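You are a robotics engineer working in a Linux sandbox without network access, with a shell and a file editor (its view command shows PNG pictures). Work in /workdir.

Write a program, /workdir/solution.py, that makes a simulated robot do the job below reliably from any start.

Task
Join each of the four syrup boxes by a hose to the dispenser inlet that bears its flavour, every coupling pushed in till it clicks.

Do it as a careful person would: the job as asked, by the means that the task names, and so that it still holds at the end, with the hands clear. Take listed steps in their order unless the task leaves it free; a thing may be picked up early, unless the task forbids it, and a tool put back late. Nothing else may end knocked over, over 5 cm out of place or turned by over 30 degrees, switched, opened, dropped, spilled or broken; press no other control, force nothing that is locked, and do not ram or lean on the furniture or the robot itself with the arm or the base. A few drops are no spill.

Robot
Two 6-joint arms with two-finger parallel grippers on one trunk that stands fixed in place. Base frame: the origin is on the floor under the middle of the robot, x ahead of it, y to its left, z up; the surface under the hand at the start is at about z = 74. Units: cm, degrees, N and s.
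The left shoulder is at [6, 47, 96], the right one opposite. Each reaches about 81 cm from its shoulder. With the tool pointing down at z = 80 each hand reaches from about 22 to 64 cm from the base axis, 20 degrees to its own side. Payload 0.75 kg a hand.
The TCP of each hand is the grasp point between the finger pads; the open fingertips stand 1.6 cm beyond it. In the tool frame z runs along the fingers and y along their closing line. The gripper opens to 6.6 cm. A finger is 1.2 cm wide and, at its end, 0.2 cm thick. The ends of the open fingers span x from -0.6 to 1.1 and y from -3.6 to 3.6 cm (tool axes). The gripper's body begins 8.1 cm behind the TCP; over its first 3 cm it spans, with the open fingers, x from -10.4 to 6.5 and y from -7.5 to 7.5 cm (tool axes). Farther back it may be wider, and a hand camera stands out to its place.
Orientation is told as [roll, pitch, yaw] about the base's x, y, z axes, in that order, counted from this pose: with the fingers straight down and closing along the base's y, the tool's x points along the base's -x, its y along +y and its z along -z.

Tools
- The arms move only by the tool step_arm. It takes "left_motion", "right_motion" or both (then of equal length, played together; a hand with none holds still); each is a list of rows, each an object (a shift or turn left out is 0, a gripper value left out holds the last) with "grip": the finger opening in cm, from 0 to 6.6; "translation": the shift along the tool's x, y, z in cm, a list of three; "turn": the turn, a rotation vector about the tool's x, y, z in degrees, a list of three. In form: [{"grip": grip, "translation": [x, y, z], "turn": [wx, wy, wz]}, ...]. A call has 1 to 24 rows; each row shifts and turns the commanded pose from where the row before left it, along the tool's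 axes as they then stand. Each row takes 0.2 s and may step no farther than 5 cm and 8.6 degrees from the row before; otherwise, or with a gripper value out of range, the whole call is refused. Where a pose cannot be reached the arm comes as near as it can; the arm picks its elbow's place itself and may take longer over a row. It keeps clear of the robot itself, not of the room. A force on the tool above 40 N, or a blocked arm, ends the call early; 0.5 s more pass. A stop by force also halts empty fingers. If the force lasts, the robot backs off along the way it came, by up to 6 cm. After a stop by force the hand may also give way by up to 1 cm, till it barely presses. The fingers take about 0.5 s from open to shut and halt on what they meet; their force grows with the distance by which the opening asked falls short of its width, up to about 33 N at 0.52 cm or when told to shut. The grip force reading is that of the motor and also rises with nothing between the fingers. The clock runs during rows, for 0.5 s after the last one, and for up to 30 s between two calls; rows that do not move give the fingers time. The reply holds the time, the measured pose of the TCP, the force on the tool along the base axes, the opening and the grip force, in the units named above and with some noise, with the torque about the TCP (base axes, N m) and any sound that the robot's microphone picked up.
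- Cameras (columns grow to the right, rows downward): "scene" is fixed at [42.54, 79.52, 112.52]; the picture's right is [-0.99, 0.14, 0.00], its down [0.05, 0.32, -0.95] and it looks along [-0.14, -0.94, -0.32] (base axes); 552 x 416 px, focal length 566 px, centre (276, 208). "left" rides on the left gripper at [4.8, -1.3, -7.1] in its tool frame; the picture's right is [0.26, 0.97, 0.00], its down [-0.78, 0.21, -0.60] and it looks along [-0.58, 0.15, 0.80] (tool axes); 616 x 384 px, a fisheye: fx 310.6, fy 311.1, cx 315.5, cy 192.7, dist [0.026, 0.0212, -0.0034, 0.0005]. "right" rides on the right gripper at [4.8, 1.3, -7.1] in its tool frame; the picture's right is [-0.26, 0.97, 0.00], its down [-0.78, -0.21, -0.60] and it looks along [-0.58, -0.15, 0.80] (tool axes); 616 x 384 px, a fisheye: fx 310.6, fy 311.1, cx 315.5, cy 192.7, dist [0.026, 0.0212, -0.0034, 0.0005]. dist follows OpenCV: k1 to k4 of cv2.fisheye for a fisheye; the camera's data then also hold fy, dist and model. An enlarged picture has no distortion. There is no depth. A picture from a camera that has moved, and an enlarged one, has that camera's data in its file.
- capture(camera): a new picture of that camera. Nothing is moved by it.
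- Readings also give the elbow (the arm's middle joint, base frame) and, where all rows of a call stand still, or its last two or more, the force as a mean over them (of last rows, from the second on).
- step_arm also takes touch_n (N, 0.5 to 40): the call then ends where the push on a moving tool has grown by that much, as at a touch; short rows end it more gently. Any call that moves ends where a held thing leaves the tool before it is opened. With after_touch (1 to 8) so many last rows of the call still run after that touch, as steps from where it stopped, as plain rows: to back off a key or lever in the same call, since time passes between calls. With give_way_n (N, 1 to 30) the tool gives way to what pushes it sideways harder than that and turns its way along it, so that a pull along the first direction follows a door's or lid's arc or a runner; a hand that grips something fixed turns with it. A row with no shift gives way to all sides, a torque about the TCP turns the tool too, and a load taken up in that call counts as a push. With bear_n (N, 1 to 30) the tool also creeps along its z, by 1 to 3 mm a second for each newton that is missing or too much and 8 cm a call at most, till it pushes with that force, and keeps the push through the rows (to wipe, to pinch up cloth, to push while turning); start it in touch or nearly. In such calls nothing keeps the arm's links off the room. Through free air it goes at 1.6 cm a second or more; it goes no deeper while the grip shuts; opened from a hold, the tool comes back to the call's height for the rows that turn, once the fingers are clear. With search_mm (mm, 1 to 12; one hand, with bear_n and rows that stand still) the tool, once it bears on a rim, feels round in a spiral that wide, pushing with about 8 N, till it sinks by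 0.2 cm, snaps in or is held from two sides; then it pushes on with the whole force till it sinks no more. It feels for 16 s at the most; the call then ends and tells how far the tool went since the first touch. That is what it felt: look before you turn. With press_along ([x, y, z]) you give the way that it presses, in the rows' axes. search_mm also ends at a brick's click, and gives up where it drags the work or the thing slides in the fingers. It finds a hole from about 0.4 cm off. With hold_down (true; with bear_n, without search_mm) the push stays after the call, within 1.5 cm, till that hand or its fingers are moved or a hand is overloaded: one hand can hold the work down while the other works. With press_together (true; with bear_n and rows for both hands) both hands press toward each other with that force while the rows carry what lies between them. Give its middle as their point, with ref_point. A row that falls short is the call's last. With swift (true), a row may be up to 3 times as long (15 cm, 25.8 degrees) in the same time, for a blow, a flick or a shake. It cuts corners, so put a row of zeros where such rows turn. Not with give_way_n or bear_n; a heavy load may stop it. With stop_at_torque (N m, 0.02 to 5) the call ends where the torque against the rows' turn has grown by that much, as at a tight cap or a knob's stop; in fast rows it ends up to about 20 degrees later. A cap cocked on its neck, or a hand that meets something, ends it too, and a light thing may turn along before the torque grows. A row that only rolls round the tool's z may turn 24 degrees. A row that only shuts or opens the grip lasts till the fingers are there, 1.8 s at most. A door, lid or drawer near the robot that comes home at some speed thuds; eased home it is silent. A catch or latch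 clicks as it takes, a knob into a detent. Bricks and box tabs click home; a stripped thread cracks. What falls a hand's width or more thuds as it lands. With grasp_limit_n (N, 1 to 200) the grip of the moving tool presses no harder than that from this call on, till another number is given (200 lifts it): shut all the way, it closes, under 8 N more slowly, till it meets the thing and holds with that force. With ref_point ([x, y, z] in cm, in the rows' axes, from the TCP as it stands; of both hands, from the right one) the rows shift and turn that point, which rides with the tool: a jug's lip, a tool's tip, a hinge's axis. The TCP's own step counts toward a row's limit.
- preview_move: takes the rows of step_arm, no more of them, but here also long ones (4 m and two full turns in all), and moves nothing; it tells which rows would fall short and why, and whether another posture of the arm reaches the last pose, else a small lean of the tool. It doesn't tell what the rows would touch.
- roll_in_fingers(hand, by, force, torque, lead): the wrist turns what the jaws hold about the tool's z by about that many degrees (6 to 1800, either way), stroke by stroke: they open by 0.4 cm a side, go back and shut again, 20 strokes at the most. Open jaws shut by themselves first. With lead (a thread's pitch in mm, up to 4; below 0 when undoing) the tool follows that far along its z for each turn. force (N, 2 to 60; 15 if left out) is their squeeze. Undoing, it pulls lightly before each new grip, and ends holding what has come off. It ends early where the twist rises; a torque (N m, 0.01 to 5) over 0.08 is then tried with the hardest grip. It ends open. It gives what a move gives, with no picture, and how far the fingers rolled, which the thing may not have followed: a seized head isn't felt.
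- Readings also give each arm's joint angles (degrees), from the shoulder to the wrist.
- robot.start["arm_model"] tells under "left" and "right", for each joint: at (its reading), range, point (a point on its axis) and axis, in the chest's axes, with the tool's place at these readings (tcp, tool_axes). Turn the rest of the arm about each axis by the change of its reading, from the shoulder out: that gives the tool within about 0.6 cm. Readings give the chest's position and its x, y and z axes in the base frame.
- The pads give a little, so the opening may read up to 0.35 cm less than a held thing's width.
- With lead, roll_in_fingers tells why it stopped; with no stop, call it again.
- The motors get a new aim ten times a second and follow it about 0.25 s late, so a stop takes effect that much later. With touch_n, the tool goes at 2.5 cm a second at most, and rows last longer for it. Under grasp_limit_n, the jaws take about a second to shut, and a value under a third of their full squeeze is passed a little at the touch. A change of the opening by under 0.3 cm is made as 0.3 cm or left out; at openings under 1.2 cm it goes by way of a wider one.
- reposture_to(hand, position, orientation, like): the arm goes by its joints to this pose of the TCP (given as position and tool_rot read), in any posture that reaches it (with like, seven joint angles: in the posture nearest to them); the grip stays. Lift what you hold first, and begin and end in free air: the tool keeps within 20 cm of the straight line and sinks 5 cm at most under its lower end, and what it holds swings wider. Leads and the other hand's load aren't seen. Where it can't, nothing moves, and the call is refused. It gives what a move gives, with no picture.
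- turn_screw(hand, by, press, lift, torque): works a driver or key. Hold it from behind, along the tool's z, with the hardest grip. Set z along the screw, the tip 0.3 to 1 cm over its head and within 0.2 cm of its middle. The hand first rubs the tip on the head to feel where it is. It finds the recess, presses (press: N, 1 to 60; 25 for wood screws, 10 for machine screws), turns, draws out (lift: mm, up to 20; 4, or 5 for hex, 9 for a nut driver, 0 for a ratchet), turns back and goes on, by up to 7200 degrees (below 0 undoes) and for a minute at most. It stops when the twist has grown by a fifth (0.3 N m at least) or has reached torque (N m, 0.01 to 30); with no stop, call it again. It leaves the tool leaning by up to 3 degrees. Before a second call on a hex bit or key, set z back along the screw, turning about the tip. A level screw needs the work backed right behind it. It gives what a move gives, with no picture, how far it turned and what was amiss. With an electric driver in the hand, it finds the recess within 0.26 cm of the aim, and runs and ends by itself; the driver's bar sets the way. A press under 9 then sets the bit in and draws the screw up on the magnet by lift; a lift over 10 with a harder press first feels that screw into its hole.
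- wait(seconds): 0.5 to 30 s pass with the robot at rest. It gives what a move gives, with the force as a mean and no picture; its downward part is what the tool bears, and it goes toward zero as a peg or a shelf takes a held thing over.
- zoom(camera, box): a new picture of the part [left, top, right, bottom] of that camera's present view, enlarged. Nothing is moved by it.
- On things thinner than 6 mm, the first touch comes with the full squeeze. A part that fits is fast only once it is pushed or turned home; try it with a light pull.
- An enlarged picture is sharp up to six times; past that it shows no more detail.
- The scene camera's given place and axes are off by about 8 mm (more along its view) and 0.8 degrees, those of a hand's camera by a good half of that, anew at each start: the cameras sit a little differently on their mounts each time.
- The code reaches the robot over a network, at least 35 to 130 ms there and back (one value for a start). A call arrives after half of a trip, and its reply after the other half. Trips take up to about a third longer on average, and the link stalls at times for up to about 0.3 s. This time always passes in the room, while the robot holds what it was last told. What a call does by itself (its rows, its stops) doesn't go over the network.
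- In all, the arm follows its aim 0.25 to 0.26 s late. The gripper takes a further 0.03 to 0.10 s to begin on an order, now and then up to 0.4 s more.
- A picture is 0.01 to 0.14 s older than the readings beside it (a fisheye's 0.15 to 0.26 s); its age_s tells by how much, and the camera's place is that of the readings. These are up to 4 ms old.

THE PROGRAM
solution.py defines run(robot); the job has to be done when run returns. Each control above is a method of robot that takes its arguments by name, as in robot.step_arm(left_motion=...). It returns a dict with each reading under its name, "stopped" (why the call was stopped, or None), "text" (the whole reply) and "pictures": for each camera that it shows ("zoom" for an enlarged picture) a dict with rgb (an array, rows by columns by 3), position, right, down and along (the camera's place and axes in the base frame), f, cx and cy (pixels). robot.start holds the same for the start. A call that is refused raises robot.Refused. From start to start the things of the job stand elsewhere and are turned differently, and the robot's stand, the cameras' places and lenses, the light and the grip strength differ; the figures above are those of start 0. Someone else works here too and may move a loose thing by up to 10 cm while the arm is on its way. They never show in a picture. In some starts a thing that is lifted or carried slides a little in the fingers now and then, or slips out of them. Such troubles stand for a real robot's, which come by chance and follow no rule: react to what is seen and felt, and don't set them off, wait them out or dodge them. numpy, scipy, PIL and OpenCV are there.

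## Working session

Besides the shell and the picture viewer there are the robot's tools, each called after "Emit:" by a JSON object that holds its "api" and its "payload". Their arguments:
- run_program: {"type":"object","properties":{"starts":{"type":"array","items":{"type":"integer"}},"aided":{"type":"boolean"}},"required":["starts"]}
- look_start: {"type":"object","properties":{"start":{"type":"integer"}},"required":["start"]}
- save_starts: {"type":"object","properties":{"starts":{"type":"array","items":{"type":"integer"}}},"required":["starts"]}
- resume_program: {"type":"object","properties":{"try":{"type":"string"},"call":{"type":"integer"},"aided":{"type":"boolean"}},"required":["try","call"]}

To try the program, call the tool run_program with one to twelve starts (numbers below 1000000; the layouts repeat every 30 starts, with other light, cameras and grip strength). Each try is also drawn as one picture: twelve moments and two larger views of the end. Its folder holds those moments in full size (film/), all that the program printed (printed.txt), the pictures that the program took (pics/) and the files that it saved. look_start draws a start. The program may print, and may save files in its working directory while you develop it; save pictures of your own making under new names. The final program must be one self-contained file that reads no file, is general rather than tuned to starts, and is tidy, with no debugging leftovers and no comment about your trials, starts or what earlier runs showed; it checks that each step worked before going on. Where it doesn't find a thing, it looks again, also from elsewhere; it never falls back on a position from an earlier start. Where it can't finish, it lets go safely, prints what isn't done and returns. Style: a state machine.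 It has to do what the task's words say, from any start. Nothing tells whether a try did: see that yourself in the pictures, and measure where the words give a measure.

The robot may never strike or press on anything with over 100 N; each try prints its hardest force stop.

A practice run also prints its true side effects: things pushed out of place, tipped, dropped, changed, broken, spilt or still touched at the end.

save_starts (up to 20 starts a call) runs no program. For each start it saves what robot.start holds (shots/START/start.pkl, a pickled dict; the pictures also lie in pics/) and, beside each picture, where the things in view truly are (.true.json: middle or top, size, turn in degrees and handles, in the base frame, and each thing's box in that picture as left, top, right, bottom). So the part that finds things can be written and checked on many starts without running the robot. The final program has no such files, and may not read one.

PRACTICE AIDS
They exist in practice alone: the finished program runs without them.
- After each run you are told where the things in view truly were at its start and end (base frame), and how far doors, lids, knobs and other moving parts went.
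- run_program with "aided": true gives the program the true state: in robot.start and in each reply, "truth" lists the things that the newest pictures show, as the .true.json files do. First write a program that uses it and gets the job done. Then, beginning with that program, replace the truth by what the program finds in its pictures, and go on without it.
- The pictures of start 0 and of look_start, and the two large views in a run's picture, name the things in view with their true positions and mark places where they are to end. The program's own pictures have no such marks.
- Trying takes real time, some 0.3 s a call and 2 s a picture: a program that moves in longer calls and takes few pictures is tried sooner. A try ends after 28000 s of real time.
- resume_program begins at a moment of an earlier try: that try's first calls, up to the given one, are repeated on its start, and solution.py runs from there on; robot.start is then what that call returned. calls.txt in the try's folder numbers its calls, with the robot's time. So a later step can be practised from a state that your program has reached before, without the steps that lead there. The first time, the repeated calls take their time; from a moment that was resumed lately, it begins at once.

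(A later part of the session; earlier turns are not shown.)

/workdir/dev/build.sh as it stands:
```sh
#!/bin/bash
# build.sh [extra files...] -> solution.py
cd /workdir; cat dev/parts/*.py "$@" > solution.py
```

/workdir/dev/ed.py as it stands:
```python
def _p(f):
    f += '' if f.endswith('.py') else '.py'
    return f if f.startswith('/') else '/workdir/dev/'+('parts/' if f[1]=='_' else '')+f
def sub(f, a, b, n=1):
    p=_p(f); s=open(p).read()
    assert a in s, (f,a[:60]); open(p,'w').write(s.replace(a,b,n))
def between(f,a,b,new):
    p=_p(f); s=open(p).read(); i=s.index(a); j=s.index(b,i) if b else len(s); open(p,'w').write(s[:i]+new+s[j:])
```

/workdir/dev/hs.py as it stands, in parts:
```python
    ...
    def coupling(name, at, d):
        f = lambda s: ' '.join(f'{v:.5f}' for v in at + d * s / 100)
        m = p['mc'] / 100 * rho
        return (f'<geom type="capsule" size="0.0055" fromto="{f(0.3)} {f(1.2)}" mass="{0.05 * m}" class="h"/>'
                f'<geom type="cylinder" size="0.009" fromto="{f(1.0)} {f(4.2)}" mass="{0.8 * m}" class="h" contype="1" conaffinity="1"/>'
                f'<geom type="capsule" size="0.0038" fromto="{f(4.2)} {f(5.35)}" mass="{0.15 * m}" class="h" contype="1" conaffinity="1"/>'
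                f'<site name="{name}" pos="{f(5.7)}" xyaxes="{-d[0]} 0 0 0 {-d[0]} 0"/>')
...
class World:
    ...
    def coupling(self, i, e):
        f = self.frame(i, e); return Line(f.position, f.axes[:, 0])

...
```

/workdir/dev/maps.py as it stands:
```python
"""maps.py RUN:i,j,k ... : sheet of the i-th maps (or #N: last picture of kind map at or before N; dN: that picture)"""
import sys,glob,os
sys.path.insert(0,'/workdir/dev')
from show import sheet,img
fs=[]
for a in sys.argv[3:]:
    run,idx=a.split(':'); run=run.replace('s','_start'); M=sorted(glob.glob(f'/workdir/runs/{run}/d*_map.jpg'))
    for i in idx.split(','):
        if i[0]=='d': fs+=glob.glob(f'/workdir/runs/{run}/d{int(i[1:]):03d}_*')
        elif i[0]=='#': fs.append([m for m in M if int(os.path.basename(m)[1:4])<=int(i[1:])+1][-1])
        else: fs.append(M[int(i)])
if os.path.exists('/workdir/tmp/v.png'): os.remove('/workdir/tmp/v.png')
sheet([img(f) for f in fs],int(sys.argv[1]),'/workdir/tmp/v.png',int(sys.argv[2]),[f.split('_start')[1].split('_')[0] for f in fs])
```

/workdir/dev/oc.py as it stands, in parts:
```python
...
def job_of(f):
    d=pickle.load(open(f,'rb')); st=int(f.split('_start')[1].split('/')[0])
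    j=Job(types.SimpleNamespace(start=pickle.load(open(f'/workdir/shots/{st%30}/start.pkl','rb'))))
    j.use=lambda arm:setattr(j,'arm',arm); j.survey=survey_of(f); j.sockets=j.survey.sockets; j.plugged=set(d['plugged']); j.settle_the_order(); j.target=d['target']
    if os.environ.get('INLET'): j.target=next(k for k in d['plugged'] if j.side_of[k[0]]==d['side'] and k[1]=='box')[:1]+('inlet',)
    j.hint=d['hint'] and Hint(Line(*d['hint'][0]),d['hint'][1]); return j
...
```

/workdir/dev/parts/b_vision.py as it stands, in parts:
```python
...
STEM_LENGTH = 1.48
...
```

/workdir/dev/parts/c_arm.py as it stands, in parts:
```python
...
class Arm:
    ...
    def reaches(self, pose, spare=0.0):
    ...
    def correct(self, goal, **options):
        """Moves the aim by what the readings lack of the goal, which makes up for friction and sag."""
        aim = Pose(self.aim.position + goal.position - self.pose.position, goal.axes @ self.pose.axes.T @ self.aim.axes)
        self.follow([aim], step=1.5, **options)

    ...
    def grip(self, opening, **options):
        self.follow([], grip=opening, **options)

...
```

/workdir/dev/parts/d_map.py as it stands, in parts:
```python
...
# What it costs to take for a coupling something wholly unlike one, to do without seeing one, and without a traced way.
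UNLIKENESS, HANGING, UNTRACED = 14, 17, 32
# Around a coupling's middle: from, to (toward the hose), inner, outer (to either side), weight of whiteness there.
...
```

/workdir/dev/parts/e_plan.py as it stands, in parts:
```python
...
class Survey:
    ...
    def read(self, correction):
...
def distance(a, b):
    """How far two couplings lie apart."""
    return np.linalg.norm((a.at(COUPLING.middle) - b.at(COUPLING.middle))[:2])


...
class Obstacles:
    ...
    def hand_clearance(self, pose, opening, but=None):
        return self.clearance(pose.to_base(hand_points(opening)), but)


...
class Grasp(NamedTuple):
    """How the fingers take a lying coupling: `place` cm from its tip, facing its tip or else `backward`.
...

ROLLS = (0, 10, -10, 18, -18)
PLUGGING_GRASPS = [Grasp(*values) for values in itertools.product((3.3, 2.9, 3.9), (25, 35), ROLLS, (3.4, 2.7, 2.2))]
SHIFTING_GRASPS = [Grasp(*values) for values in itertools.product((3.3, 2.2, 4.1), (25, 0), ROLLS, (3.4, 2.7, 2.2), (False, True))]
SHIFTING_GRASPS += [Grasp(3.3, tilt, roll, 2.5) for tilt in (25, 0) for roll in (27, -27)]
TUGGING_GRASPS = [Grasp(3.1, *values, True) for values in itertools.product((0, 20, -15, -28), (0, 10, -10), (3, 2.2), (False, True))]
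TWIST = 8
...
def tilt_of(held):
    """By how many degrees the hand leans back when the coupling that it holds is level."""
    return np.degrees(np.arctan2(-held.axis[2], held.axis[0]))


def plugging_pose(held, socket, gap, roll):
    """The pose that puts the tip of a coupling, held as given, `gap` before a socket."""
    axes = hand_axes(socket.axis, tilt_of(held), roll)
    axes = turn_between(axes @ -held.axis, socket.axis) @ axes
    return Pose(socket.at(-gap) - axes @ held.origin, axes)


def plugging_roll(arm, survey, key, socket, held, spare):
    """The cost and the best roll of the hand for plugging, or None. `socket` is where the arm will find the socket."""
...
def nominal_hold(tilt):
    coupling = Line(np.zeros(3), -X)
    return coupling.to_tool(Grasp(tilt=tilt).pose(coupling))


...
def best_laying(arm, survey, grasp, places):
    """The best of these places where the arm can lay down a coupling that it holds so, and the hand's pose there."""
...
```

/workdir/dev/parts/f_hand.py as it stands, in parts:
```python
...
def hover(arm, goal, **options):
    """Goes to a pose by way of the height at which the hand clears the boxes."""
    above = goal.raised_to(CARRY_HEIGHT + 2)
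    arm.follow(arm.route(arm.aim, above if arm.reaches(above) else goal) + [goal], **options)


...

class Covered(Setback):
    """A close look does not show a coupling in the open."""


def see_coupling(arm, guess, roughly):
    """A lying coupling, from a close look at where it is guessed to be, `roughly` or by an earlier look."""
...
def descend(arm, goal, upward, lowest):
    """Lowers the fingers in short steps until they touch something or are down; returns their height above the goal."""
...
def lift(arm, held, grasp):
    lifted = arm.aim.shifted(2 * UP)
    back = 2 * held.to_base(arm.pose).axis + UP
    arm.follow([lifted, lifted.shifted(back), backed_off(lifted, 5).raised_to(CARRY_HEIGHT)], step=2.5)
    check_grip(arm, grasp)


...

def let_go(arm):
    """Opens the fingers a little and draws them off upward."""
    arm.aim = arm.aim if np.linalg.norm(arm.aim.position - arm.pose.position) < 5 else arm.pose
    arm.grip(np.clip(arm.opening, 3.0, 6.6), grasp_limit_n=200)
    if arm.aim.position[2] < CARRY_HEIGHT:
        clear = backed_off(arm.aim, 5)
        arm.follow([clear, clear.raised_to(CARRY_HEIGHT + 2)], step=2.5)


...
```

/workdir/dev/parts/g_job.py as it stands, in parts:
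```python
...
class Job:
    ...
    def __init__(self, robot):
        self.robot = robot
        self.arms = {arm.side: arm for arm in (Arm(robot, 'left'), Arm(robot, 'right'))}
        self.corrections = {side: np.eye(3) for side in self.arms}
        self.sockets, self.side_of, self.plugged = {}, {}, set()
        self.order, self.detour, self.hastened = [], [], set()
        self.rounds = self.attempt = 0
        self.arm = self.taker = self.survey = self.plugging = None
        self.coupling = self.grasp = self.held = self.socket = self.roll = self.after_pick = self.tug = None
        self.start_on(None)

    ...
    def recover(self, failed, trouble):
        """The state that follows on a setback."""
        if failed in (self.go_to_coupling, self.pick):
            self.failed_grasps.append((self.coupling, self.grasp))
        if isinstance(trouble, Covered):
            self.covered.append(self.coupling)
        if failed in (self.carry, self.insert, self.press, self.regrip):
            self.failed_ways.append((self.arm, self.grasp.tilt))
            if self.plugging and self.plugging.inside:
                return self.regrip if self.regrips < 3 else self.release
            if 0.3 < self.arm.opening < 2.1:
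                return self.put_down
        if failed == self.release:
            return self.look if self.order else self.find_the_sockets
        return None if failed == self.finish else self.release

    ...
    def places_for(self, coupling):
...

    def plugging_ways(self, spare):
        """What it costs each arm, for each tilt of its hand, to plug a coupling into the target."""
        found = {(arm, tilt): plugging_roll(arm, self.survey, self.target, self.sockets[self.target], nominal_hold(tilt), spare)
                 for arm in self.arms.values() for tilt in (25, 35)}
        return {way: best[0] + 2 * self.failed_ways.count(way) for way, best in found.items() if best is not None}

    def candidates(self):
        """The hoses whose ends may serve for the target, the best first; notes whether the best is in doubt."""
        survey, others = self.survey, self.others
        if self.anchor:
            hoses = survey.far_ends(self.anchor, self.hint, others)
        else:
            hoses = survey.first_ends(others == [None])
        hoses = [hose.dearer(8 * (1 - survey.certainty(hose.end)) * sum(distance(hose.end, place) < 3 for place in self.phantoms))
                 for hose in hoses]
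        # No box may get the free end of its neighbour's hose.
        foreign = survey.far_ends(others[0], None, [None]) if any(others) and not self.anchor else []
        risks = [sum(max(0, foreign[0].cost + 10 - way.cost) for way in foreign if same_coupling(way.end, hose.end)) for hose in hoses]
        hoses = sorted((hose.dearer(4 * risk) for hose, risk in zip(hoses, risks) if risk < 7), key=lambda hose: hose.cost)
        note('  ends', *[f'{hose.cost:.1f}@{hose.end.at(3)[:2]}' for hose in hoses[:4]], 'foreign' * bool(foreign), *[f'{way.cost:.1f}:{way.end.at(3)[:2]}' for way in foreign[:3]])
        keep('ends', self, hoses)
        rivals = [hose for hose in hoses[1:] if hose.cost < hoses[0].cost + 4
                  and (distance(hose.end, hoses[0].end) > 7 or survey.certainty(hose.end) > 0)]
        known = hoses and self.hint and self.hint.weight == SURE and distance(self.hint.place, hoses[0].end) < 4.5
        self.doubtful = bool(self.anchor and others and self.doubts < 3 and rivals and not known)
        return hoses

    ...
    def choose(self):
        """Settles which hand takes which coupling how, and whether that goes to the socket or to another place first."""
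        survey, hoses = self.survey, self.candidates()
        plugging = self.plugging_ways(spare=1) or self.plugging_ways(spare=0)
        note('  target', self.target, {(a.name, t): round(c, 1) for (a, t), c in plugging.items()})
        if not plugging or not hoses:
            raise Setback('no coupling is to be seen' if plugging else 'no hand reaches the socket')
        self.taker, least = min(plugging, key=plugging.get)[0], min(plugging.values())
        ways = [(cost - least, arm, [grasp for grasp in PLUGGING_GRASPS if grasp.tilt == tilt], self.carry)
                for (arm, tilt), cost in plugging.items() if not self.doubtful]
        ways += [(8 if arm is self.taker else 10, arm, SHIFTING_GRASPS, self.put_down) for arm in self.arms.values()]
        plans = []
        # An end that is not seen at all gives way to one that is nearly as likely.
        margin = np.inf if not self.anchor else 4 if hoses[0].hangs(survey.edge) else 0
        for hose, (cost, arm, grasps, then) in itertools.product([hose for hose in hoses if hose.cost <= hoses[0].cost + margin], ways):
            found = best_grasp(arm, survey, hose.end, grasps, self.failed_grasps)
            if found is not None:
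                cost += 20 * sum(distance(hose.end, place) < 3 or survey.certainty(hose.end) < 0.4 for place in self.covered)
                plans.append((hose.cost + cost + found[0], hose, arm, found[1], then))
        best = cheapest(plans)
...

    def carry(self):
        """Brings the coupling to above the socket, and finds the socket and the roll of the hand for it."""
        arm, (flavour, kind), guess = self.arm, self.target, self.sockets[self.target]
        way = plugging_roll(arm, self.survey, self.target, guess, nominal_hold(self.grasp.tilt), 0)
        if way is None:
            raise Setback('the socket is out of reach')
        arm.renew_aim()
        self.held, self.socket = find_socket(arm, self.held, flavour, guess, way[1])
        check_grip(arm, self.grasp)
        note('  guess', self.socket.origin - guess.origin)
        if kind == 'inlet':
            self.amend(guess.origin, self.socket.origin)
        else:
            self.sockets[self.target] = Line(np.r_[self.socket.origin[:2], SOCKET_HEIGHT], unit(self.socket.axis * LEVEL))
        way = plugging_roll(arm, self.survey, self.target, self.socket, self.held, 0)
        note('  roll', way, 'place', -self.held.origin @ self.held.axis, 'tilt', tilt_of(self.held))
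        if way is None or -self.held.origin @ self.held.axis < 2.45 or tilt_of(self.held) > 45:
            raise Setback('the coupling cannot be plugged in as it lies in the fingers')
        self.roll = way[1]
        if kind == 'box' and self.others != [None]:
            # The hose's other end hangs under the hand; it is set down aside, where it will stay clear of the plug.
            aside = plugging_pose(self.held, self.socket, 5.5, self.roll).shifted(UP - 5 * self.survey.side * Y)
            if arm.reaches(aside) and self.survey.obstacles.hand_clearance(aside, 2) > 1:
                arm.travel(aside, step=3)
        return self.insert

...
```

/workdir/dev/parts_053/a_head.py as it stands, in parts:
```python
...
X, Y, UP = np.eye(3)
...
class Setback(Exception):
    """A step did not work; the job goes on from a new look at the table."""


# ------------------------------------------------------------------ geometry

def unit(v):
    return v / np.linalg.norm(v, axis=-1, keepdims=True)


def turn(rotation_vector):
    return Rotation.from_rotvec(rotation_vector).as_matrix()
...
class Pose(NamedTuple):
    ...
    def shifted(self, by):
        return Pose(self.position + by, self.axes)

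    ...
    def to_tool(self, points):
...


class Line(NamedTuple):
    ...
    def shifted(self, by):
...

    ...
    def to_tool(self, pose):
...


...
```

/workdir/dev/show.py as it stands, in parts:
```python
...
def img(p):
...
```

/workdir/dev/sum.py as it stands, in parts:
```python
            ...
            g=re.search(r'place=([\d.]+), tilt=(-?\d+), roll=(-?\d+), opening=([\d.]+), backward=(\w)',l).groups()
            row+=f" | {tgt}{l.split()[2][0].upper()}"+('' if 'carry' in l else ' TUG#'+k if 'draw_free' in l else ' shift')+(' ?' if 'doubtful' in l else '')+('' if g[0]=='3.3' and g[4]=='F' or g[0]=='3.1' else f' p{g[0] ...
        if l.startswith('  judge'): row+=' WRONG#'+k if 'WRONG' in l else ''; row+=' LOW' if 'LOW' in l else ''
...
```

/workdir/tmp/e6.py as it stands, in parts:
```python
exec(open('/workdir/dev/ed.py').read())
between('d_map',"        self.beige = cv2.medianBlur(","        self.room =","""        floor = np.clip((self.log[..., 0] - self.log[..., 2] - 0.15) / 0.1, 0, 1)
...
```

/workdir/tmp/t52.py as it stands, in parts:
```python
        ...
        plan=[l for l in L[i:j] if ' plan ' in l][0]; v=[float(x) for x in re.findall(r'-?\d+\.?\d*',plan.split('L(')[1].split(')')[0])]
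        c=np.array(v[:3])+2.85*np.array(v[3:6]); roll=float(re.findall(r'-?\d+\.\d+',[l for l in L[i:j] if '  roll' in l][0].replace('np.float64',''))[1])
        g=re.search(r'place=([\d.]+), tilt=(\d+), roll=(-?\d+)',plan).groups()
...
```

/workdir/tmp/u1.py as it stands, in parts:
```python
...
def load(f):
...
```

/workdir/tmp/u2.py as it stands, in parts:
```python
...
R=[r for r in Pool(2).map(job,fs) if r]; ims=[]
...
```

```bash
cd /workdir; ls runs/053_start9 | grep -v -E "^d[0-9]|^s[0-9]|^l[0-9]"; python3 - <<'E'
import json,glob
for st in (9,3,0,5):
    seen=set()
    for f in glob.glob(f'/workdir/shots/{st}/pics/*.true.json'):
        t=json.load(open(f)); t=t.get('things',t) if isinstance(t,dict) else t
        for x in t:
            if ('mat' in x['name'] or 'disp' in x['name']) and x['name'] not in seen:
                seen.add(x['name']); print(st,{k:v for k,v in x.items() if k not in('box','corners')})
E
grep -h -E "target|rest |plan" runs/053_start3/log.txt | cut -c1-190 | sed 's/np.float64//g' | sed -n '/#16[0-9]/,/#205/p' | head -30
```

```text
calls.txt
film
film.png
log.txt
pics
printed.txt
solution.py
9 {'name': 'drip mat', 'centre': [41.3, 1.4, 74.2], 'size': [9.0, 17.0, 0.4], 'yaw': -87.0, 'tilt': 0, 'foot_top_z': [74.0, 74.4]}
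9 {'name': 'syrup dispenser', 'centre': [62.9, 0.0, 89.0], 'size': [23.0, 23.2, 30.0], 'yaw': -90.0, 'tilt': 0, 'foot_top_z': [74.0, 104.0]}
3 {'name': 'drip mat', 'centre': [44.1, -3.4, 74.2], 'size': [9.0, 17.0, 0.4], 'yaw': -88.0, 'tilt': 0, 'foot_top_z': [74.0, 74.4]}
3 {'name': 'syrup dispenser', 'centre': [67.9, -5.0, 89.0], 'size': [23.0, 23.2, 30.0], 'yaw': -90.0, 'tilt': 0, 'foot_top_z': [74.0, 104.0]}
0 {'name': 'drip mat', 'centre': [45.8, -4.6, 74.2], 'size': [9.0, 17.0, 0.4], 'yaw': -91.0, 'tilt': 0, 'foot_top_z': [74.0, 74.4]}
5 {'name': 'drip mat', 'centre': [39.8, -0.2, 74.2], 'size': [9.0, 17.0, 0.4], 'yaw': -101.0, 'tilt': 0, 'foot_top_z': [74.0, 74.4]}
5 {'name': 'syrup dispenser', 'centre': [62.9, 0.0, 89.0], 'size': [23.0, 23.2, 30.0], 'yaw': -90.0, 'tilt': 0, 'foot_top_z': [74.0, 104.0]}
```

```bash
cd /workdir; python3 dev/maps.py 4 250 053s9:0,#80,#99,#113,#127,#151,#216,#273; grep -h -E "target|rest |plan" runs/053_start3/log.txt | cut -c1-150 | sed 's/np.float64//g' | awk '/lemon.*inlet/{f=1} f' | head -22
```

```text
  target ('lemon', 'inlet') {('right', 25): (5.3), ('right', 35): (3.2)} #180
  plan 0.00 left L([57.33 18.67 74.9 ] [-0.99  0.13  0.  ]) Grasp(place=3.3, tilt=25, roll=-10, opening=3.4, backward=False, on_hose=False, deeper=0) 
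  rest 3.48 L([ 41.11 -12.39  74.9 ] [-0.25  0.97  0.  ]) 18 #184
  target ('lemon', 'inlet') {('right', 25): (5.2), ('right', 35): (2.6)} #185
  plan 0.00 right L([ 40.3  -13.15  74.9 ] [0. 1. 0.]) Grasp(place=3.3, tilt=0, roll=0, opening=3.4, backward=False, on_hose=False, deeper=0) put_down
  rest 2.18 L([ 42.79 -17.36  74.9 ] [-0.18  0.98  0.  ]) 0 #189
  target ('lemon', 'inlet') {('right', 35): (5.1)} #190
  plan 0.00 right L([ 42.61 -14.6   74.9 ] [-0.13  0.99  0.  ]) Grasp(place=3.3, tilt=25, roll=10, opening=3.4, backward=False, on_hose=False, deeper=
  rest 2.48 L([ 39.18 -15.38  74.9 ] [-0.13  0.99  0.  ]) 0 #194
  target ('lemon', 'inlet') {('right', 35): (4.5)} #195
  plan 0.00 right L([ 39.55 -15.44  74.9 ] [0. 1. 0.]) Grasp(place=3.3, tilt=25, roll=10, opening=3.4, backward=False, on_hose=False, deeper=0) put_do
  rest 1.68 L([ 43.04 -17.8   74.9 ] [-0.18  0.98  0.  ]) 0 #199
  target ('lemon', 'inlet') {('right', 35): (5.2)} #200
  plan 0.00 right L([ 43.76 -16.15  74.9 ] [-0.13  0.99  0.  ]) Grasp(place=3.3, tilt=25, roll=10, opening=3.4, backward=False, on_hose=False, deeper=
  rest 3.23 L([ 37.67 -15.45  74.9 ] [-0.09  1.    0.  ]) 0 #204
  target ('lemon', 'inlet') {('right', 35): (5.2)} #205
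  plan 0.00 right L([ 36.25 -16.68  74.9 ] [-0.71  0.71  0.  ]) Grasp(place=3.3, tilt=35, roll=0, opening=3.4, backward=False, on_hose=False, deeper=0
  target ('lemon', 'inlet') {('right', 35): (4.4)} #210
  plan 0.00 right L([ 46.14 -11.81  74.9 ] [-0.38  0.92  0.  ]) Grasp(place=2.9, tilt=35, roll=18, opening=3.4, backward=False, on_hose=False, deeper=
  target ('lemon', 'inlet') {('right', 35): (5.2)} #215
  plan 0.00 right L([ 36.81 -16.86  74.9 ] [-0.79  0.61  0.  ]) Grasp(place=2.9, tilt=35, roll=0, opening=2.7, backward=False, on_hose=False, deeper=0
  target ('lemon', 'inlet') {('right', 35): (4.6)} #220
```

View /workdir/tmp/v.png

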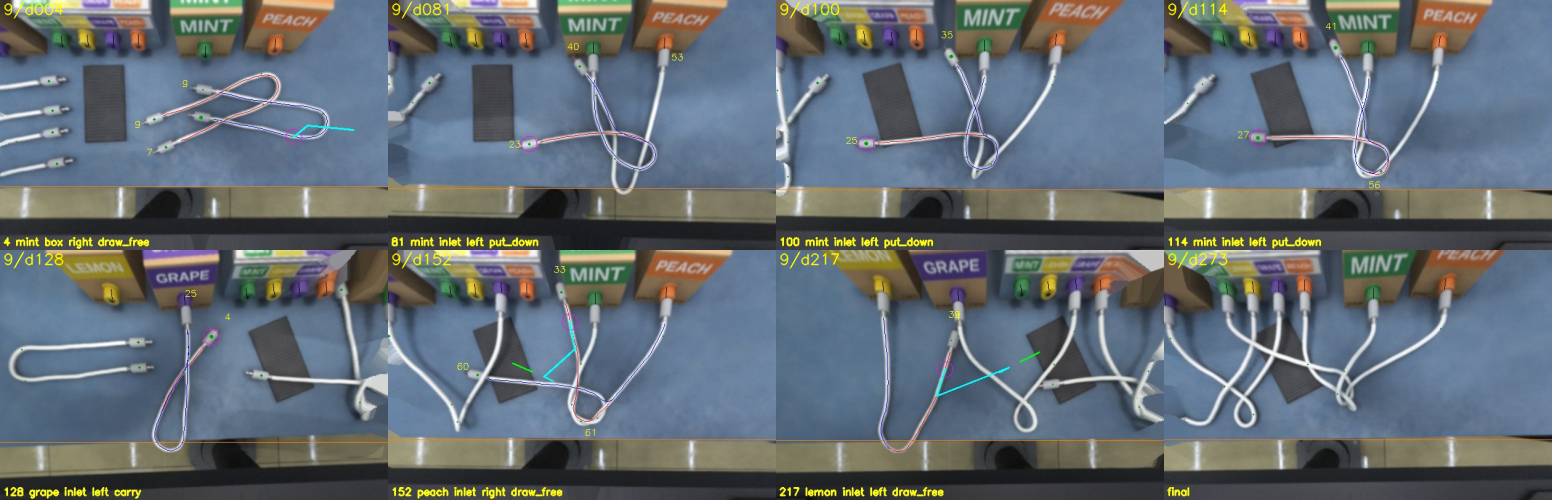

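```bash
cd /workdir; cat > tmp/sh.py <<'E'
import glob,re,collections
C=collections.Counter(); N=0; H=collections.Counter(); SB=collections.Counter(); R=[]
for d in sorted(glob.glob('/workdir/runs/04[3-9]*')+glob.glob('/workdir/runs/05*')):
    try: L=open(d+'/log.txt').read().splitlines()
    except: continue
    N+=1; per=collections.defaultdict(list); r=0
    for l in L:
        if l.startswith('  target'):
            r+=1; t=''.join(w[0] for w in re.findall(r"'(\w+)'",l)[:2]); ways=re.findall(r"\('(left|right)', (\d+)\): (?:np.float64\()?([\d.]+)",l)
            taker=min(ways,key=lambda w:float(w[2]))[0] if ways else None
        if l.startswith('  plan') and 'put_down' in l:
            g=re.search(r'place=([\d.]+), tilt=(-?\d+), roll=(-?\d+), opening=([\d.]+), backward=(\w)',l).groups()
            k=('doubt' if 'doubtful' in l else 'taker' if l.split()[2]==taker else 'other', t[1], 'back' if g[4]=='T' else 'fwd', 'p'+g[0] if g[0]=='2.2' else '')
            C[k]+=1; per[t].append(k)
        if l.startswith('SETBACK'): SB[' '.join(l.split()[1:-1])[:70]]+=1
    for t,v in per.items(): H[len(v)]+=1
    R.append(r)
print(N,'runs; rounds',sorted(R)); [print(k,v) for k,v in sorted(C.items())]; print(sorted(H.items())); [print(v,k) for k,v in SB.most_common()]
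E
python3 tmp/sh.py
```

```text
77 runs; rounds [2, 2, 3, 3, 3, 3, 3, 4, 4, 4, 4, 4, 5, 5, 6, 7, 7, 7, 8, 10, 10, 10, 10, 10, 11, 13, 13, 13, 13, 14, 14, 14, 14, 14, 14, 15, 15, 15, 16, 16, 16, 16, 16, 17, 17, 17, 17, 17, 17, 17, 18, 18, 18, 18, 19, 19, 19, 21, 22, 22, 22, 22, 22, 23, 23, 23, 24, 24, 24, 26, 26, 26, 27, 28, 29, 31, 33]
('doubt', 'i', 'fwd', '') 11
('doubt', 'i', 'fwd', 'p2.2') 1
('other', 'b', 'back', '') 1
('other', 'b', 'back', 'p2.2') 4
('other', 'b', 'fwd', '') 7
('other', 'b', 'fwd', 'p2.2') 1
('other', 'i', 'back', '') 1
('other', 'i', 'fwd', '') 45
('taker', 'b', 'back', '') 5
('taker', 'b', 'back', 'p2.2') 10
('taker', 'b', 'fwd', '') 8
('taker', 'b', 'fwd', 'p2.2') 2
('taker', 'i', 'back', '') 11
('taker', 'i', 'fwd', '') 47
('taker', 'i', 'fwd', 'p2.2') 2
[(1, 62), (2, 18), (3, 8), (4, 1), (5, 3), (6, 1), (9, 1)]
81 go_to_coupling the coupling does not lie open where it was
70 choose no coupling can be grasped
42 pick the fingers do not hold what they should
29 pick a finger has come down on something
27 go_to_coupling the hoses no longer lie as they did
21 draw_free the hose is caught
19 choose it is not clear which coupling ends the hose
9 carry the coupling cannot be plugged in as it lies in the fingers
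7 go_to_coupling the hose does not lie where it was
6 choose no hand reaches the socket
5 go_to_coupling a pose is out of reach
5 choose no coupling is to be seen
4 pick the coupling does not lie open where it was
3 pick stopped in row 6 (left hand): the held thing left the tool; the c
3 pick stopped in row 5 (right hand): the held thing left the tool; the 
2 insert the socket is lost from sight
2 draw_free the fingers do not hold what they should
2 press the coupling does not click
1 carry stopped in row 9 (right hand): the force on the tool passed its 
1 put_down stopped in row 4 (right hand): the force on the tool passed i
1 insert the coupling does not click
1 draw_free stopped in row 2 (left hand): the held thing left the tool; 
1 insert stopped in row 6 (right hand): the held thing left the tool; th
1 go_to_coupling the sockets are not in sight
1 pick stopped in row 6 (right hand): the held thing left the tool; the 
1 release a pose is out of reach
1 carry the socket is not to be seen
1 pick stopped in row 2 (right hand): the force on the tool passed its l
1 pick stopped in row 8 (left hand): the held thing left the tool; the c
1 carry the fingers do not hold what they should
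1 pick stopped in row 7 (left hand): the held thing left the tool; the c
1 pick stopped in row 7 (right hand): the held thing left the tool; the 
```

```bash
cd /workdir; python3 dev/maps.py 4 250 053s9:#85,#86,#91,#99,#104,#118,#162,#171 ; ls runs/053_start9/*map* | sed 's/.*\///' | tr '\n' ' '
```

```text
d004_map.jpg d009_map.jpg d027_map.jpg d047_map.jpg d052_map.jpg d076_map.jpg d081_map.jpg d087_map.jpg d092_map.jpg d100_map.jpg d105_map.jpg d114_map.jpg d119_map.jpg d128_map.jpg d152_map.jpg d158_map.jpg d163_map.jpg d168_map.jpg d173_map.jpg d191_map.jpg d217_map.jpg d222_map.jpg d243_map.jpg d248_map.jpg d271_map.jpg d273_map.jpg 
```

View /workdir/tmp/v.png

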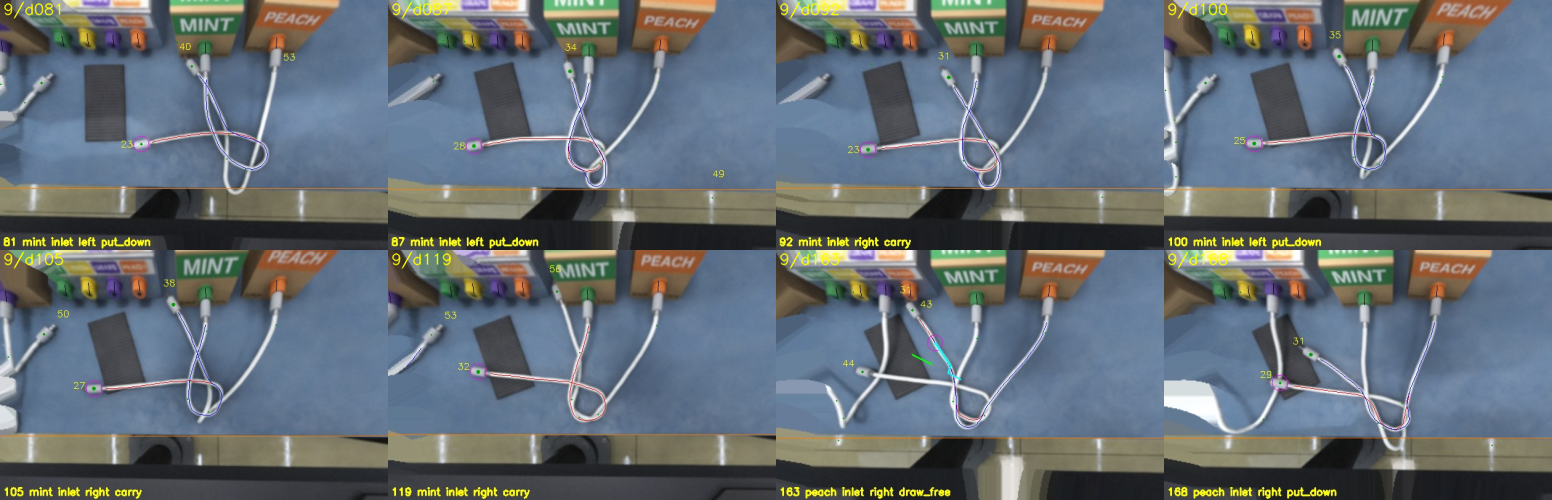

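```bash
cd /workdir; export OMP_NUM_THREADS=1 OPENBLAS_NUM_THREADS=1; grep -B2 -H "no hand reaches" runs/04[3-9]*/log.txt runs/05*/log.txt | cut -c1-150 | grep -v ends; python3 dev/sum.py 048_start52; cat dev/off.py
```

```text
runs/045_start17/log.txt-  target ('peach', 'inlet') {} #137
runs/045_start17/log.txt:SETBACK choose no hand reaches the socket #137
--
runs/048_start52/log.txt-  target ('lemon', 'inlet') {} #200
runs/048_start52/log.txt:SETBACK choose no hand reaches the socket #200
--
runs/048_start52/log.txt-  target ('lemon', 'inlet') {} #206
runs/048_start52/log.txt:SETBACK choose no hand reaches the socket #206
--
runs/048_start52/log.txt-  target ('lemon', 'inlet') {} #207
runs/048_start52/log.txt:SETBACK choose no hand reaches the socket #207
--
runs/048_start52/log.txt-  target ('lemon', 'inlet') {} #208
runs/048_start52/log.txt:SETBACK choose no hand reaches the socket #208
--
runs/048_start52/log.txt-  target ('lemon', 'inlet') {} #209
runs/048_start52/log.txt:SETBACK choose no hand reaches the socket #209
== 048_start52
 | mb m5 R TUG#3 | mb m11 R shift p3.3b !!go_to_coupling coupling does not lie open wh #12 | mb m4 R OK | gb m7 L TUG#31 | gb m11 L !!pick stopped in row 8 (left hand): held thin #40 | gb m13 L p2.9 OK | mi m20 R shift | mi m25 R TUG#70 | mi m16 R shift | mi m32 R TUG#80 | mi m22 L p2.9 OK | gi m15 L shift p4.1 | gi m20 R shift | gi m11 R OK | pb m1 R OK | pi m32 R OK | lb m4 L OK !!li m20 choose no hand reaches socket #200 | li m18 L TUG#201 !!li m18 choose no hand reaches socket #206 !!li m15 choose no hand reaches socket #207 !!li m19 choose no hand reaches socket #208 !!li m14 choose no hand reaches socket #209 | li m18 L p3.9 OK || PAIRS [] #237
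import glob,json,os,sys,pickle,types,time
exec(''.join(open(f).read() for f in sorted(glob.glob('/workdir/dev/parts/*.py'))))
_d=open('/workdir/dev/dbg.py').read()
exec(_d.split('_locate, _refine')[0]); exec('def truth_marks'+_d.split('def truth_marks')[1].split('_truths = []')[0])
note=lambda *a: print(*[fmt(x) for x in a])
def keep(what,*a):
    if what=='ends': _kept['ends']=a[1]
sys.path.insert(0,'/workdir/dev')
from show import sheet
def load(f):
    d=json.load(open(f.replace('.png','.json'))); d['rgb']=cv2.imread(f)[...,::-1].copy(); return Picture(d)
def views_of(f, h):
    out=[]
    for v in pickle.load(open(f,'rb'))[h]:
        p=Picture(v['data']); pose=Pose(*v['pose']); p.eye-=pose.axes@v['error']; p.leave_out(Fingers(v['opening']),pose); out.append(p)
    return out
def survey_of(f):
    d=pickle.load(open(f,'rb')); P=[]
    for st in d['pictures']:
        p=Picture.__new__(Picture); p.__dict__.update(st); p.rgb=cv2.imdecode(st['rgb'],1); p.clear=np.unpackbits(st['clear'])[:p.rgb[...,0].size].reshape(p.rgb.shape[:2]).astype(bool)
        p.log=np.log(cv2.GaussianBlur(p.rgb.astype('f4'), (0, 0), 0.8) + 15); P.append(p)
    known={k:Line(*v) for k,v in d['known'].items()} or find_sockets(socket_map(P))
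    s=Survey(d['side'],P,d.get('correction',np.eye(3)),known,[k for k in d['plugged'] if k in known]); s.d=d; return s
def arms_of(start):
    r=types.SimpleNamespace(start=pickle.load(open(f'/workdir/shots/{start%30}/start.pkl','rb')))
    return {1:Arm(r,'left'),-1:Arm(r,'right')}
def picture_of(st):
    p=Picture.__new__(Picture); p.__dict__.update(st); p.rgb=cv2.imdecode(st['rgb'],1); p.clear=np.unpackbits(st['clear'])[:p.rgb[...,0].size].reshape(p.rgb.shape[:2]).astype(bool)
    p.log=np.log(cv2.GaussianBlur(p.rgb.astype('f4'), (0, 0), 0.8) + 15); return p
```

```bash
cd /workdir; export OMP_NUM_THREADS=1 OPENBLAS_NUM_THREADS=1; cat > tmp/nr.py <<'E'
exec(open('/workdir/dev/oc.py').read().split("def one")[0])
note=lambda *a:None
for f in sys.argv[1:]:
    j=job_of(f); s=j.survey; key=j.target; so=j.sockets[key]; print(f,key,so, 'disp',s.dispenser, [ (k[0][0],v.origin.round(1)) for k,v in j.sockets.items() if k[1]=='box'])
    for arm in j.arms.values():
      for tilt in (25,35,42):
        held=nominal_hold(tilt); row=[]
        for roll in np.arange(-20,36,5)*-arm.side:
            tw=[plugging_pose(held,so,-STEM_LENGTH-0.4,roll+t) for t in (TWIST,-TWIST)]
            cl=min(s.obstacles.hand_clearance(plugging_pose(held,so,-STEM_LENGTH,roll+t),2.2,but=key) for t in (TWIST,-TWIST))
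            row.append(f"{roll}:{max(map(arm.stretch,tw)):.1f}{'+' if all(arm.reaches(p) for p in tw+[plugging_pose(held,so,5,roll)]) else '-'}{cl:.1f}")
        print(arm.name,tilt,' '.join(row[3:]))
E
python3 tmp/nr.py runs/048_start52/s207.pkl runs/045_start17/s137.pkl
```

```text
runs/048_start52/s207.pkl ('lemon', 'inlet') Line(origin=array([57.2 ,  1.59, 78.2 ]), axis=array([ 1.  ,  0.09, -0.  ])) disp [57.35 -0.99 78.2 ] [('l', array([57. , 32.9, 78.2])), ('g', array([57.6, 19.5, 78.2])), ('m', array([ 55. , -20.7,  78.2])), ('p', array([ 58.1, -34.5,  78.2]))]
left 25 5:65.6-1.1 0:64.3-1.3 -5:62.9-1.2 -10:61.6-0.9 -15:60.3-0.6 -20:59.0-0.3 -25:57.7+0.1 -30:56.5+-0.3 -35:55.4--0.5
left 35 5:63.6-0.8 0:62.3-1.1 -5:61.1-0.9 -10:59.8-0.7 -15:58.6-0.3 -20:57.4+-0.0 -25:56.3+-0.2 -30:55.1--0.6 -35:54.1--0.7
left 42 5:62.3-0.5 0:61.2-0.9 -5:60.0-0.6 -10:58.9-0.4 -15:57.7+0.1 -20:56.6+-0.3 -25:55.5+-0.5 -30:54.5--0.9 -35:53.6--0.9
right 25 -5:66.2-1.2 0:65.0-1.3 5:63.9-1.1 10:62.7-0.8 15:61.6-0.4 20:60.5-0.1 25:59.4-0.1 30:58.4+-0.3 35:57.5+-0.8
right 35 -5:63.9-0.9 0:62.8-1.1 5:61.7-0.8 10:60.6-0.6 15:59.5-0.3 20:58.5--0.1 25:57.5+-0.3 30:56.6--0.6 35:55.7--0.8
right 42 -5:62.4-0.6 0:61.4-0.9 5:60.4-0.5 10:59.4-0.2 15:58.4-0.1 20:57.4+-0.3 25:56.5--0.6 30:55.6--0.6 35:54.8--0.7
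runs/045_start17/s137.pkl ('peach', 'inlet') Line(origin=array([51.8 , -2.24, 78.2 ]), axis=array([ 1.  ,  0.04, -0.  ])) disp [51.7   4.75 78.2 ] [('l', array([49.3, 38.5, 78.2])), ('g', array([49.4, 22.3, 78.2])), ('m', array([ 46.6, -11.8,  78.2])), ('p', array([ 52.6, -28.6,  78.2]))]
left 25 5:64.9--1.3 0:63.6--1.0 -5:62.2--0.6 -10:60.8-0.0 -15:59.4-0.2 -20:58.1+0.0 -25:56.8+-0.3 -30:55.5--0.6 -35:54.3--0.6
left 35 5:63.1--0.6 0:61.8--0.6 -5:60.5--0.3 -10:59.2-0.0 -15:57.9+-0.1 -20:56.7+-0.2 -25:55.5+-0.5 -30:54.3--0.8 -35:53.2--0.8
left 42 5:61.9--0.4 0:60.7--0.2 -5:59.5-0.0 -10:58.3-0.1 -15:57.1+-0.2 -20:56.0+-0.5 -25:54.9+-0.7 -30:53.8+-0.7 -35:52.8--0.7
right 25 -5:60.4--0.6 0:59.1--1.0 5:57.8+-1.3 10:56.6+-1.5 15:55.4+-1.5 20:54.2+-1.5 25:53.0--1.6 30:51.9--1.6 35:50.9--1.6
right 35 -5:58.2+-0.3 0:57.0+-0.6 5:55.8+-0.6 10:54.7+-0.9 15:53.5+-0.9 20:52.4--0.9 25:51.3--0.9 30:50.3--1.1 35:49.3--1.2
right 42 -5:56.8+0.0 0:55.7+-0.2 5:54.6+-0.4 10:53.5+-0.4 15:52.5+-0.5 20:51.4+-0.7 25:50.4--0.8 30:49.5--0.9 35:48.6--0.9
```

```bash
cd /workdir; cp -r dev/parts dev/parts_054pre; python3 - <<'E'
exec(open('/workdir/dev/ed.py').read())
sub('e_plan',"SHIFTING_GRASPS += [","SHIFTING_GRASPS += [") 
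sub('e_plan',"TUGGING_GRASPS =","PIVOTING_GRASPS = [grasp for grasp in SHIFTING_GRASPS if grasp.place > 3 and not grasp.backward]\nTUGGING_GRASPS =")
sub('f_hand','''def let_go(arm):''','''def pivot(arm, goal):
    """Presses the slanting coupling on the table under a light grip, so that it turns level between the fingers."""
    hover(arm, goal.shifted(3.5 * UP), step=3)
    arm.correct(goal.shifted(2.4 * UP), grasp_limit_n=3)
    note('  pivot', arm.squeeze, arm.opening)
    descend(arm, goal, UP, -1.2)
    arm.grip(0, grasp_limit_n=200)


def let_go(arm):''')
sub('f_hand','''class Covered(Setback):
    """A close look does not show a coupling in the open."""


''','')
sub('a_head','''    """A step did not work; the job goes on from a new look at the table."""
''','''    """A step did not work; the job goes on from a new look at the table."""


class Covered(Setback):
    """A close look does not show a coupling in the open."""


class OutOfReach(Setback):
    """The working hand cannot plug into the socket where it finds it."""
''')
sub('g_job','''        if failed in (self.carry, self.insert, self.press, self.regrip):
            self.failed_ways.append((self.arm, self.grasp.tilt))
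''','''        if isinstance(trouble, OutOfReach):
            self.failed_ways += [(self.arm, tilt) for tilt in TILTS] * 4
        if failed in (self.lean_back, self.carry, self.insert, self.press, self.regrip):
            self.failed_ways.append((self.arm, self.grasp.tilt))
''')
between('g_job','    def plugging_ways(','    def candidates(','''    def find_ways(self):
        """Notes what it costs each arm, for each tilt of its hand, to plug into the target with as much to spare as can be had."""
        for self.spare in (1, 0, -1):
            found = {(arm, tilt): self.best_roll(arm, self.sockets[self.target], nominal_hold(tilt), self.spare)
                     for arm in self.arms.values() for tilt in TILTS}
            self.ways = {way: best[0] + 2 * self.failed_ways.count(way) for way, best in found.items() if best is not None}
            if self.ways:
                self.taker = min(self.ways, key=self.ways.get)[0]
                return
        raise Setback('no hand reaches the socket')

    def best_roll(self, arm, socket, held, spare):
        return plugging_roll(arm, self.survey, self.target, socket, held, max(spare, -1))

''')
between('g_job','''        plugging = self.plugging_ways(spare=1)''','''        plans = []''','''        if not hoses:
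            raise Setback('no coupling is to be seen')
        self.find_ways()
        note('  target', self.target, {(a.name, t): round(float(c), 1) for (a, t), c in self.ways.items()}, self.spare)
        ways = [(8 if arm is self.taker else 10, arm, SHIFTING_GRASPS, self.put_down) for arm in self.arms.values()]
        for (arm, tilt), cost in {} if self.doubtful else self.ways.items():
            cost -= min(self.ways.values())
            ways.append((cost, arm, [grasp for grasp in PLUGGING_GRASPS if grasp.tilt == tilt], self.carry))
            ways.append((cost + 6, arm, PIVOTING_GRASPS, self.lean_back))
''')
sub('g_job',"        self.arm = self.taker = self.survey = self.plugging = None\n","        self.arm = self.taker = self.ways = self.spare = self.survey = self.plugging = None\n")
sub('e_plan',"ROLLS = (0, 10, -10, 18, -18)\nPLUGGING_GRASPS = [Grasp(*values) for values in itertools.product((3.3, 2.9, 3.9), (25, 35),","TILTS, ROLLS = (25, 35), (0, 10, -10, 18, -18)\nPLUGGING_GRASPS = [Grasp(*values) for values in itertools.product((3.3, 2.9, 3.9), TILTS,")
sub('g_job','''    def carry(self):''','''    def lean_back(self):
        """Gives the hand the tilt that plugging calls for, without letting go of the coupling."""
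        self.taker, tilt = min((way for way in self.ways if way[0] is self.arm), key=self.ways.get)
        leaning = self.grasp._replace(tilt=tilt)
        place, pose = best_laying(self.arm, self.survey, leaning, self.places_for(self.coupling))
        pivot(self.arm, pose)
        self.grasp, self.held = leaning, place.to_tool(pose)
        lift(self.arm, self.held, self.grasp)
        return self.carry

    def carry(self):''')
sub('g_job','''        way = plugging_roll(arm, self.survey, self.target, guess, nominal_hold(self.grasp.tilt), 0)
        if way is None:
            raise Setback('the socket is out of reach')''','''        way = self.best_roll(arm, guess, nominal_hold(self.grasp.tilt), self.spare - 1)
        if way is None:
            raise OutOfReach('the socket is out of reach')''')
sub('g_job','''        way = plugging_roll(arm, self.survey, self.target, self.socket, self.held, 0)
''','''        way = self.best_roll(arm, self.socket, self.held, self.spare - 1)
''')
sub('g_job','''        if way is None or -self.held.origin @ self.held.axis < 2.45 or tilt_of(self.held) > 45:
            raise Setback('the coupling cannot be plugged in as it lies in the fingers')
''','''        if -self.held.origin @ self.held.axis < 2.45 or abs(tilt_of(self.held) - self.grasp.tilt) > (20 if way else 5):
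            raise Setback('the coupling cannot be plugged in as it lies in the fingers')
        if way is None:
            raise OutOfReach('the socket is out of reach')
''')
sub('g_job','''        self.doubtful = bool(self.anchor and others and self.doubts < 3 and rivals and not known)
''','''        near_foreign = any(distance(way.end, hose.end) < 3.5 for hose in hoses[:1] for way in foreign if way.cost < foreign[0].cost + 6)
        self.doubtful = self.doubts < 3 and bool(self.anchor and others and rivals and not known or near_foreign)
''')
sub('d_map',"14, 17, 32","14, 19, 32")
sub('sum',"' TUG#'+k if 'draw_free' in l else ' shift')","' TUG#'+k if 'draw_free' in l else ' pivot' if 'lean_back' in l else ' shift')")
E
export OMP_NUM_THREADS=1 OPENBLAS_NUM_THREADS=1; dev/build.sh dev/dbg.py; SHOW="target plan" python3 dev/oc.py 053s9:99 053s9:113 053s3:185 053s3:195 | cut -c1-420;  INLET=1 python3 dev/oc.py 053s4:55 053s13:60 053s9:26 053s3:27 053s21:57 053s20:63 053s23:8 | cut -c1-330
```

```text
053s9:113   target ('mint', 'inlet') {('left', 25): 0.1, ('left', 35): 0.0} 1   plan 0.00 left L([34.2   6.84 74.9 ] [-0. -1.  0.]) Grasp(place=3.3, tilt=0, roll=0, opening=3.4, backward=False, on_hose=False, deeper=0) lean_back  1s
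053s9:99   target ('mint', 'inlet') {('left', 25): 0.2, ('left', 35): 0.0} 1   plan 0.00 left L([33.    6.85 74.9 ] [-0. -1.  0.]) Grasp(place=3.3, tilt=0, roll=0, opening=3.4, backward=False, on_hose=False, deeper=0) lean_back  1s
053s3:185   target ('lemon', 'inlet') {('right', 25): 5.2, ('right', 35): 2.6} 1   plan 0.00 right L([ 40.3  -13.15  74.9 ] [0. 1. 0.]) Grasp(place=3.3, tilt=0, roll=0, opening=3.4, backward=False, on_hose=False, deeper=0) lean_back  0s
053s3:195   target ('lemon', 'inlet') {('right', 35): 4.5} 1   plan 0.00 right L([ 39.55 -15.44  74.9 ] [0. 1. 0.]) Grasp(place=3.3, tilt=25, roll=10, opening=3.4, backward=False, on_hose=False, deeper=0) lean_back  0s
053s4:55   ends 7.5@[25.53 12.44] 29.1@[43.59 35.89] 34.4@[-6.78 40.19] 40.8@[44.99 32.9 ]    pair False [(np.int64(22), np.int64(36), np.True_), (np.int64(30), np.int64(29), np.False_)] tug 5.6 top 36 2s
053s13:60   ends 22.8@[ 29.6 -15.7] 47.1@[  1.51 -54.42] 55.7@[ 43.08 -38.14] 55.8@[ 18.39 -64.9 ]    pair False [] tug 0.9 top 7 3s
053s9:26   ends 24.5@[45.02 -8.7 ] 55.5@[ 50.73 -20.71] 58.2@[  6.54 -47.84] 59.9@[ 33.63 -35.49]    pair False [(np.int64(24), np.int64(43), np.True_), (np.int64(28), np.int64(8), np.False_), (np.int64(35), np.int64(1), np.True_)] tug 4.6 top 36 3s
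053s3:27   ends 31.7@[53.54 11.57] 36.0@[56.09 13.95] 38.2@[-1.11 25.95] 46.5@[47.53 14.95]    pair False [(np.int64(28), np.int64(35), np.False_), (np.int64(33), np.int64(39), np.True_)] tug 6.5 top 36 4s
053s21:57   ends 17.9@[ 39.23 -13.38] 38.8@[ -6.19 -34.45] 40.0@[ 51.99 -24.8 ] 42.6@[ 46.91 -24.27]    pair False [(np.int64(30), np.int64(14), np.True_), (np.int64(40), np.int64(5), np.False_)] tug 2.2 top 36 3s
053s20:63   ends 14.7@[45.62 20.16] 24.7@[50.52 25.71] 25.0@[44.25 27.03] 26.5@[50.65 38.6 ]    pair False [(np.int64(30), np.int64(35), np.True_), (np.int64(41), np.int64(45), np.False_)] tug 2.6 top 36 4s
```

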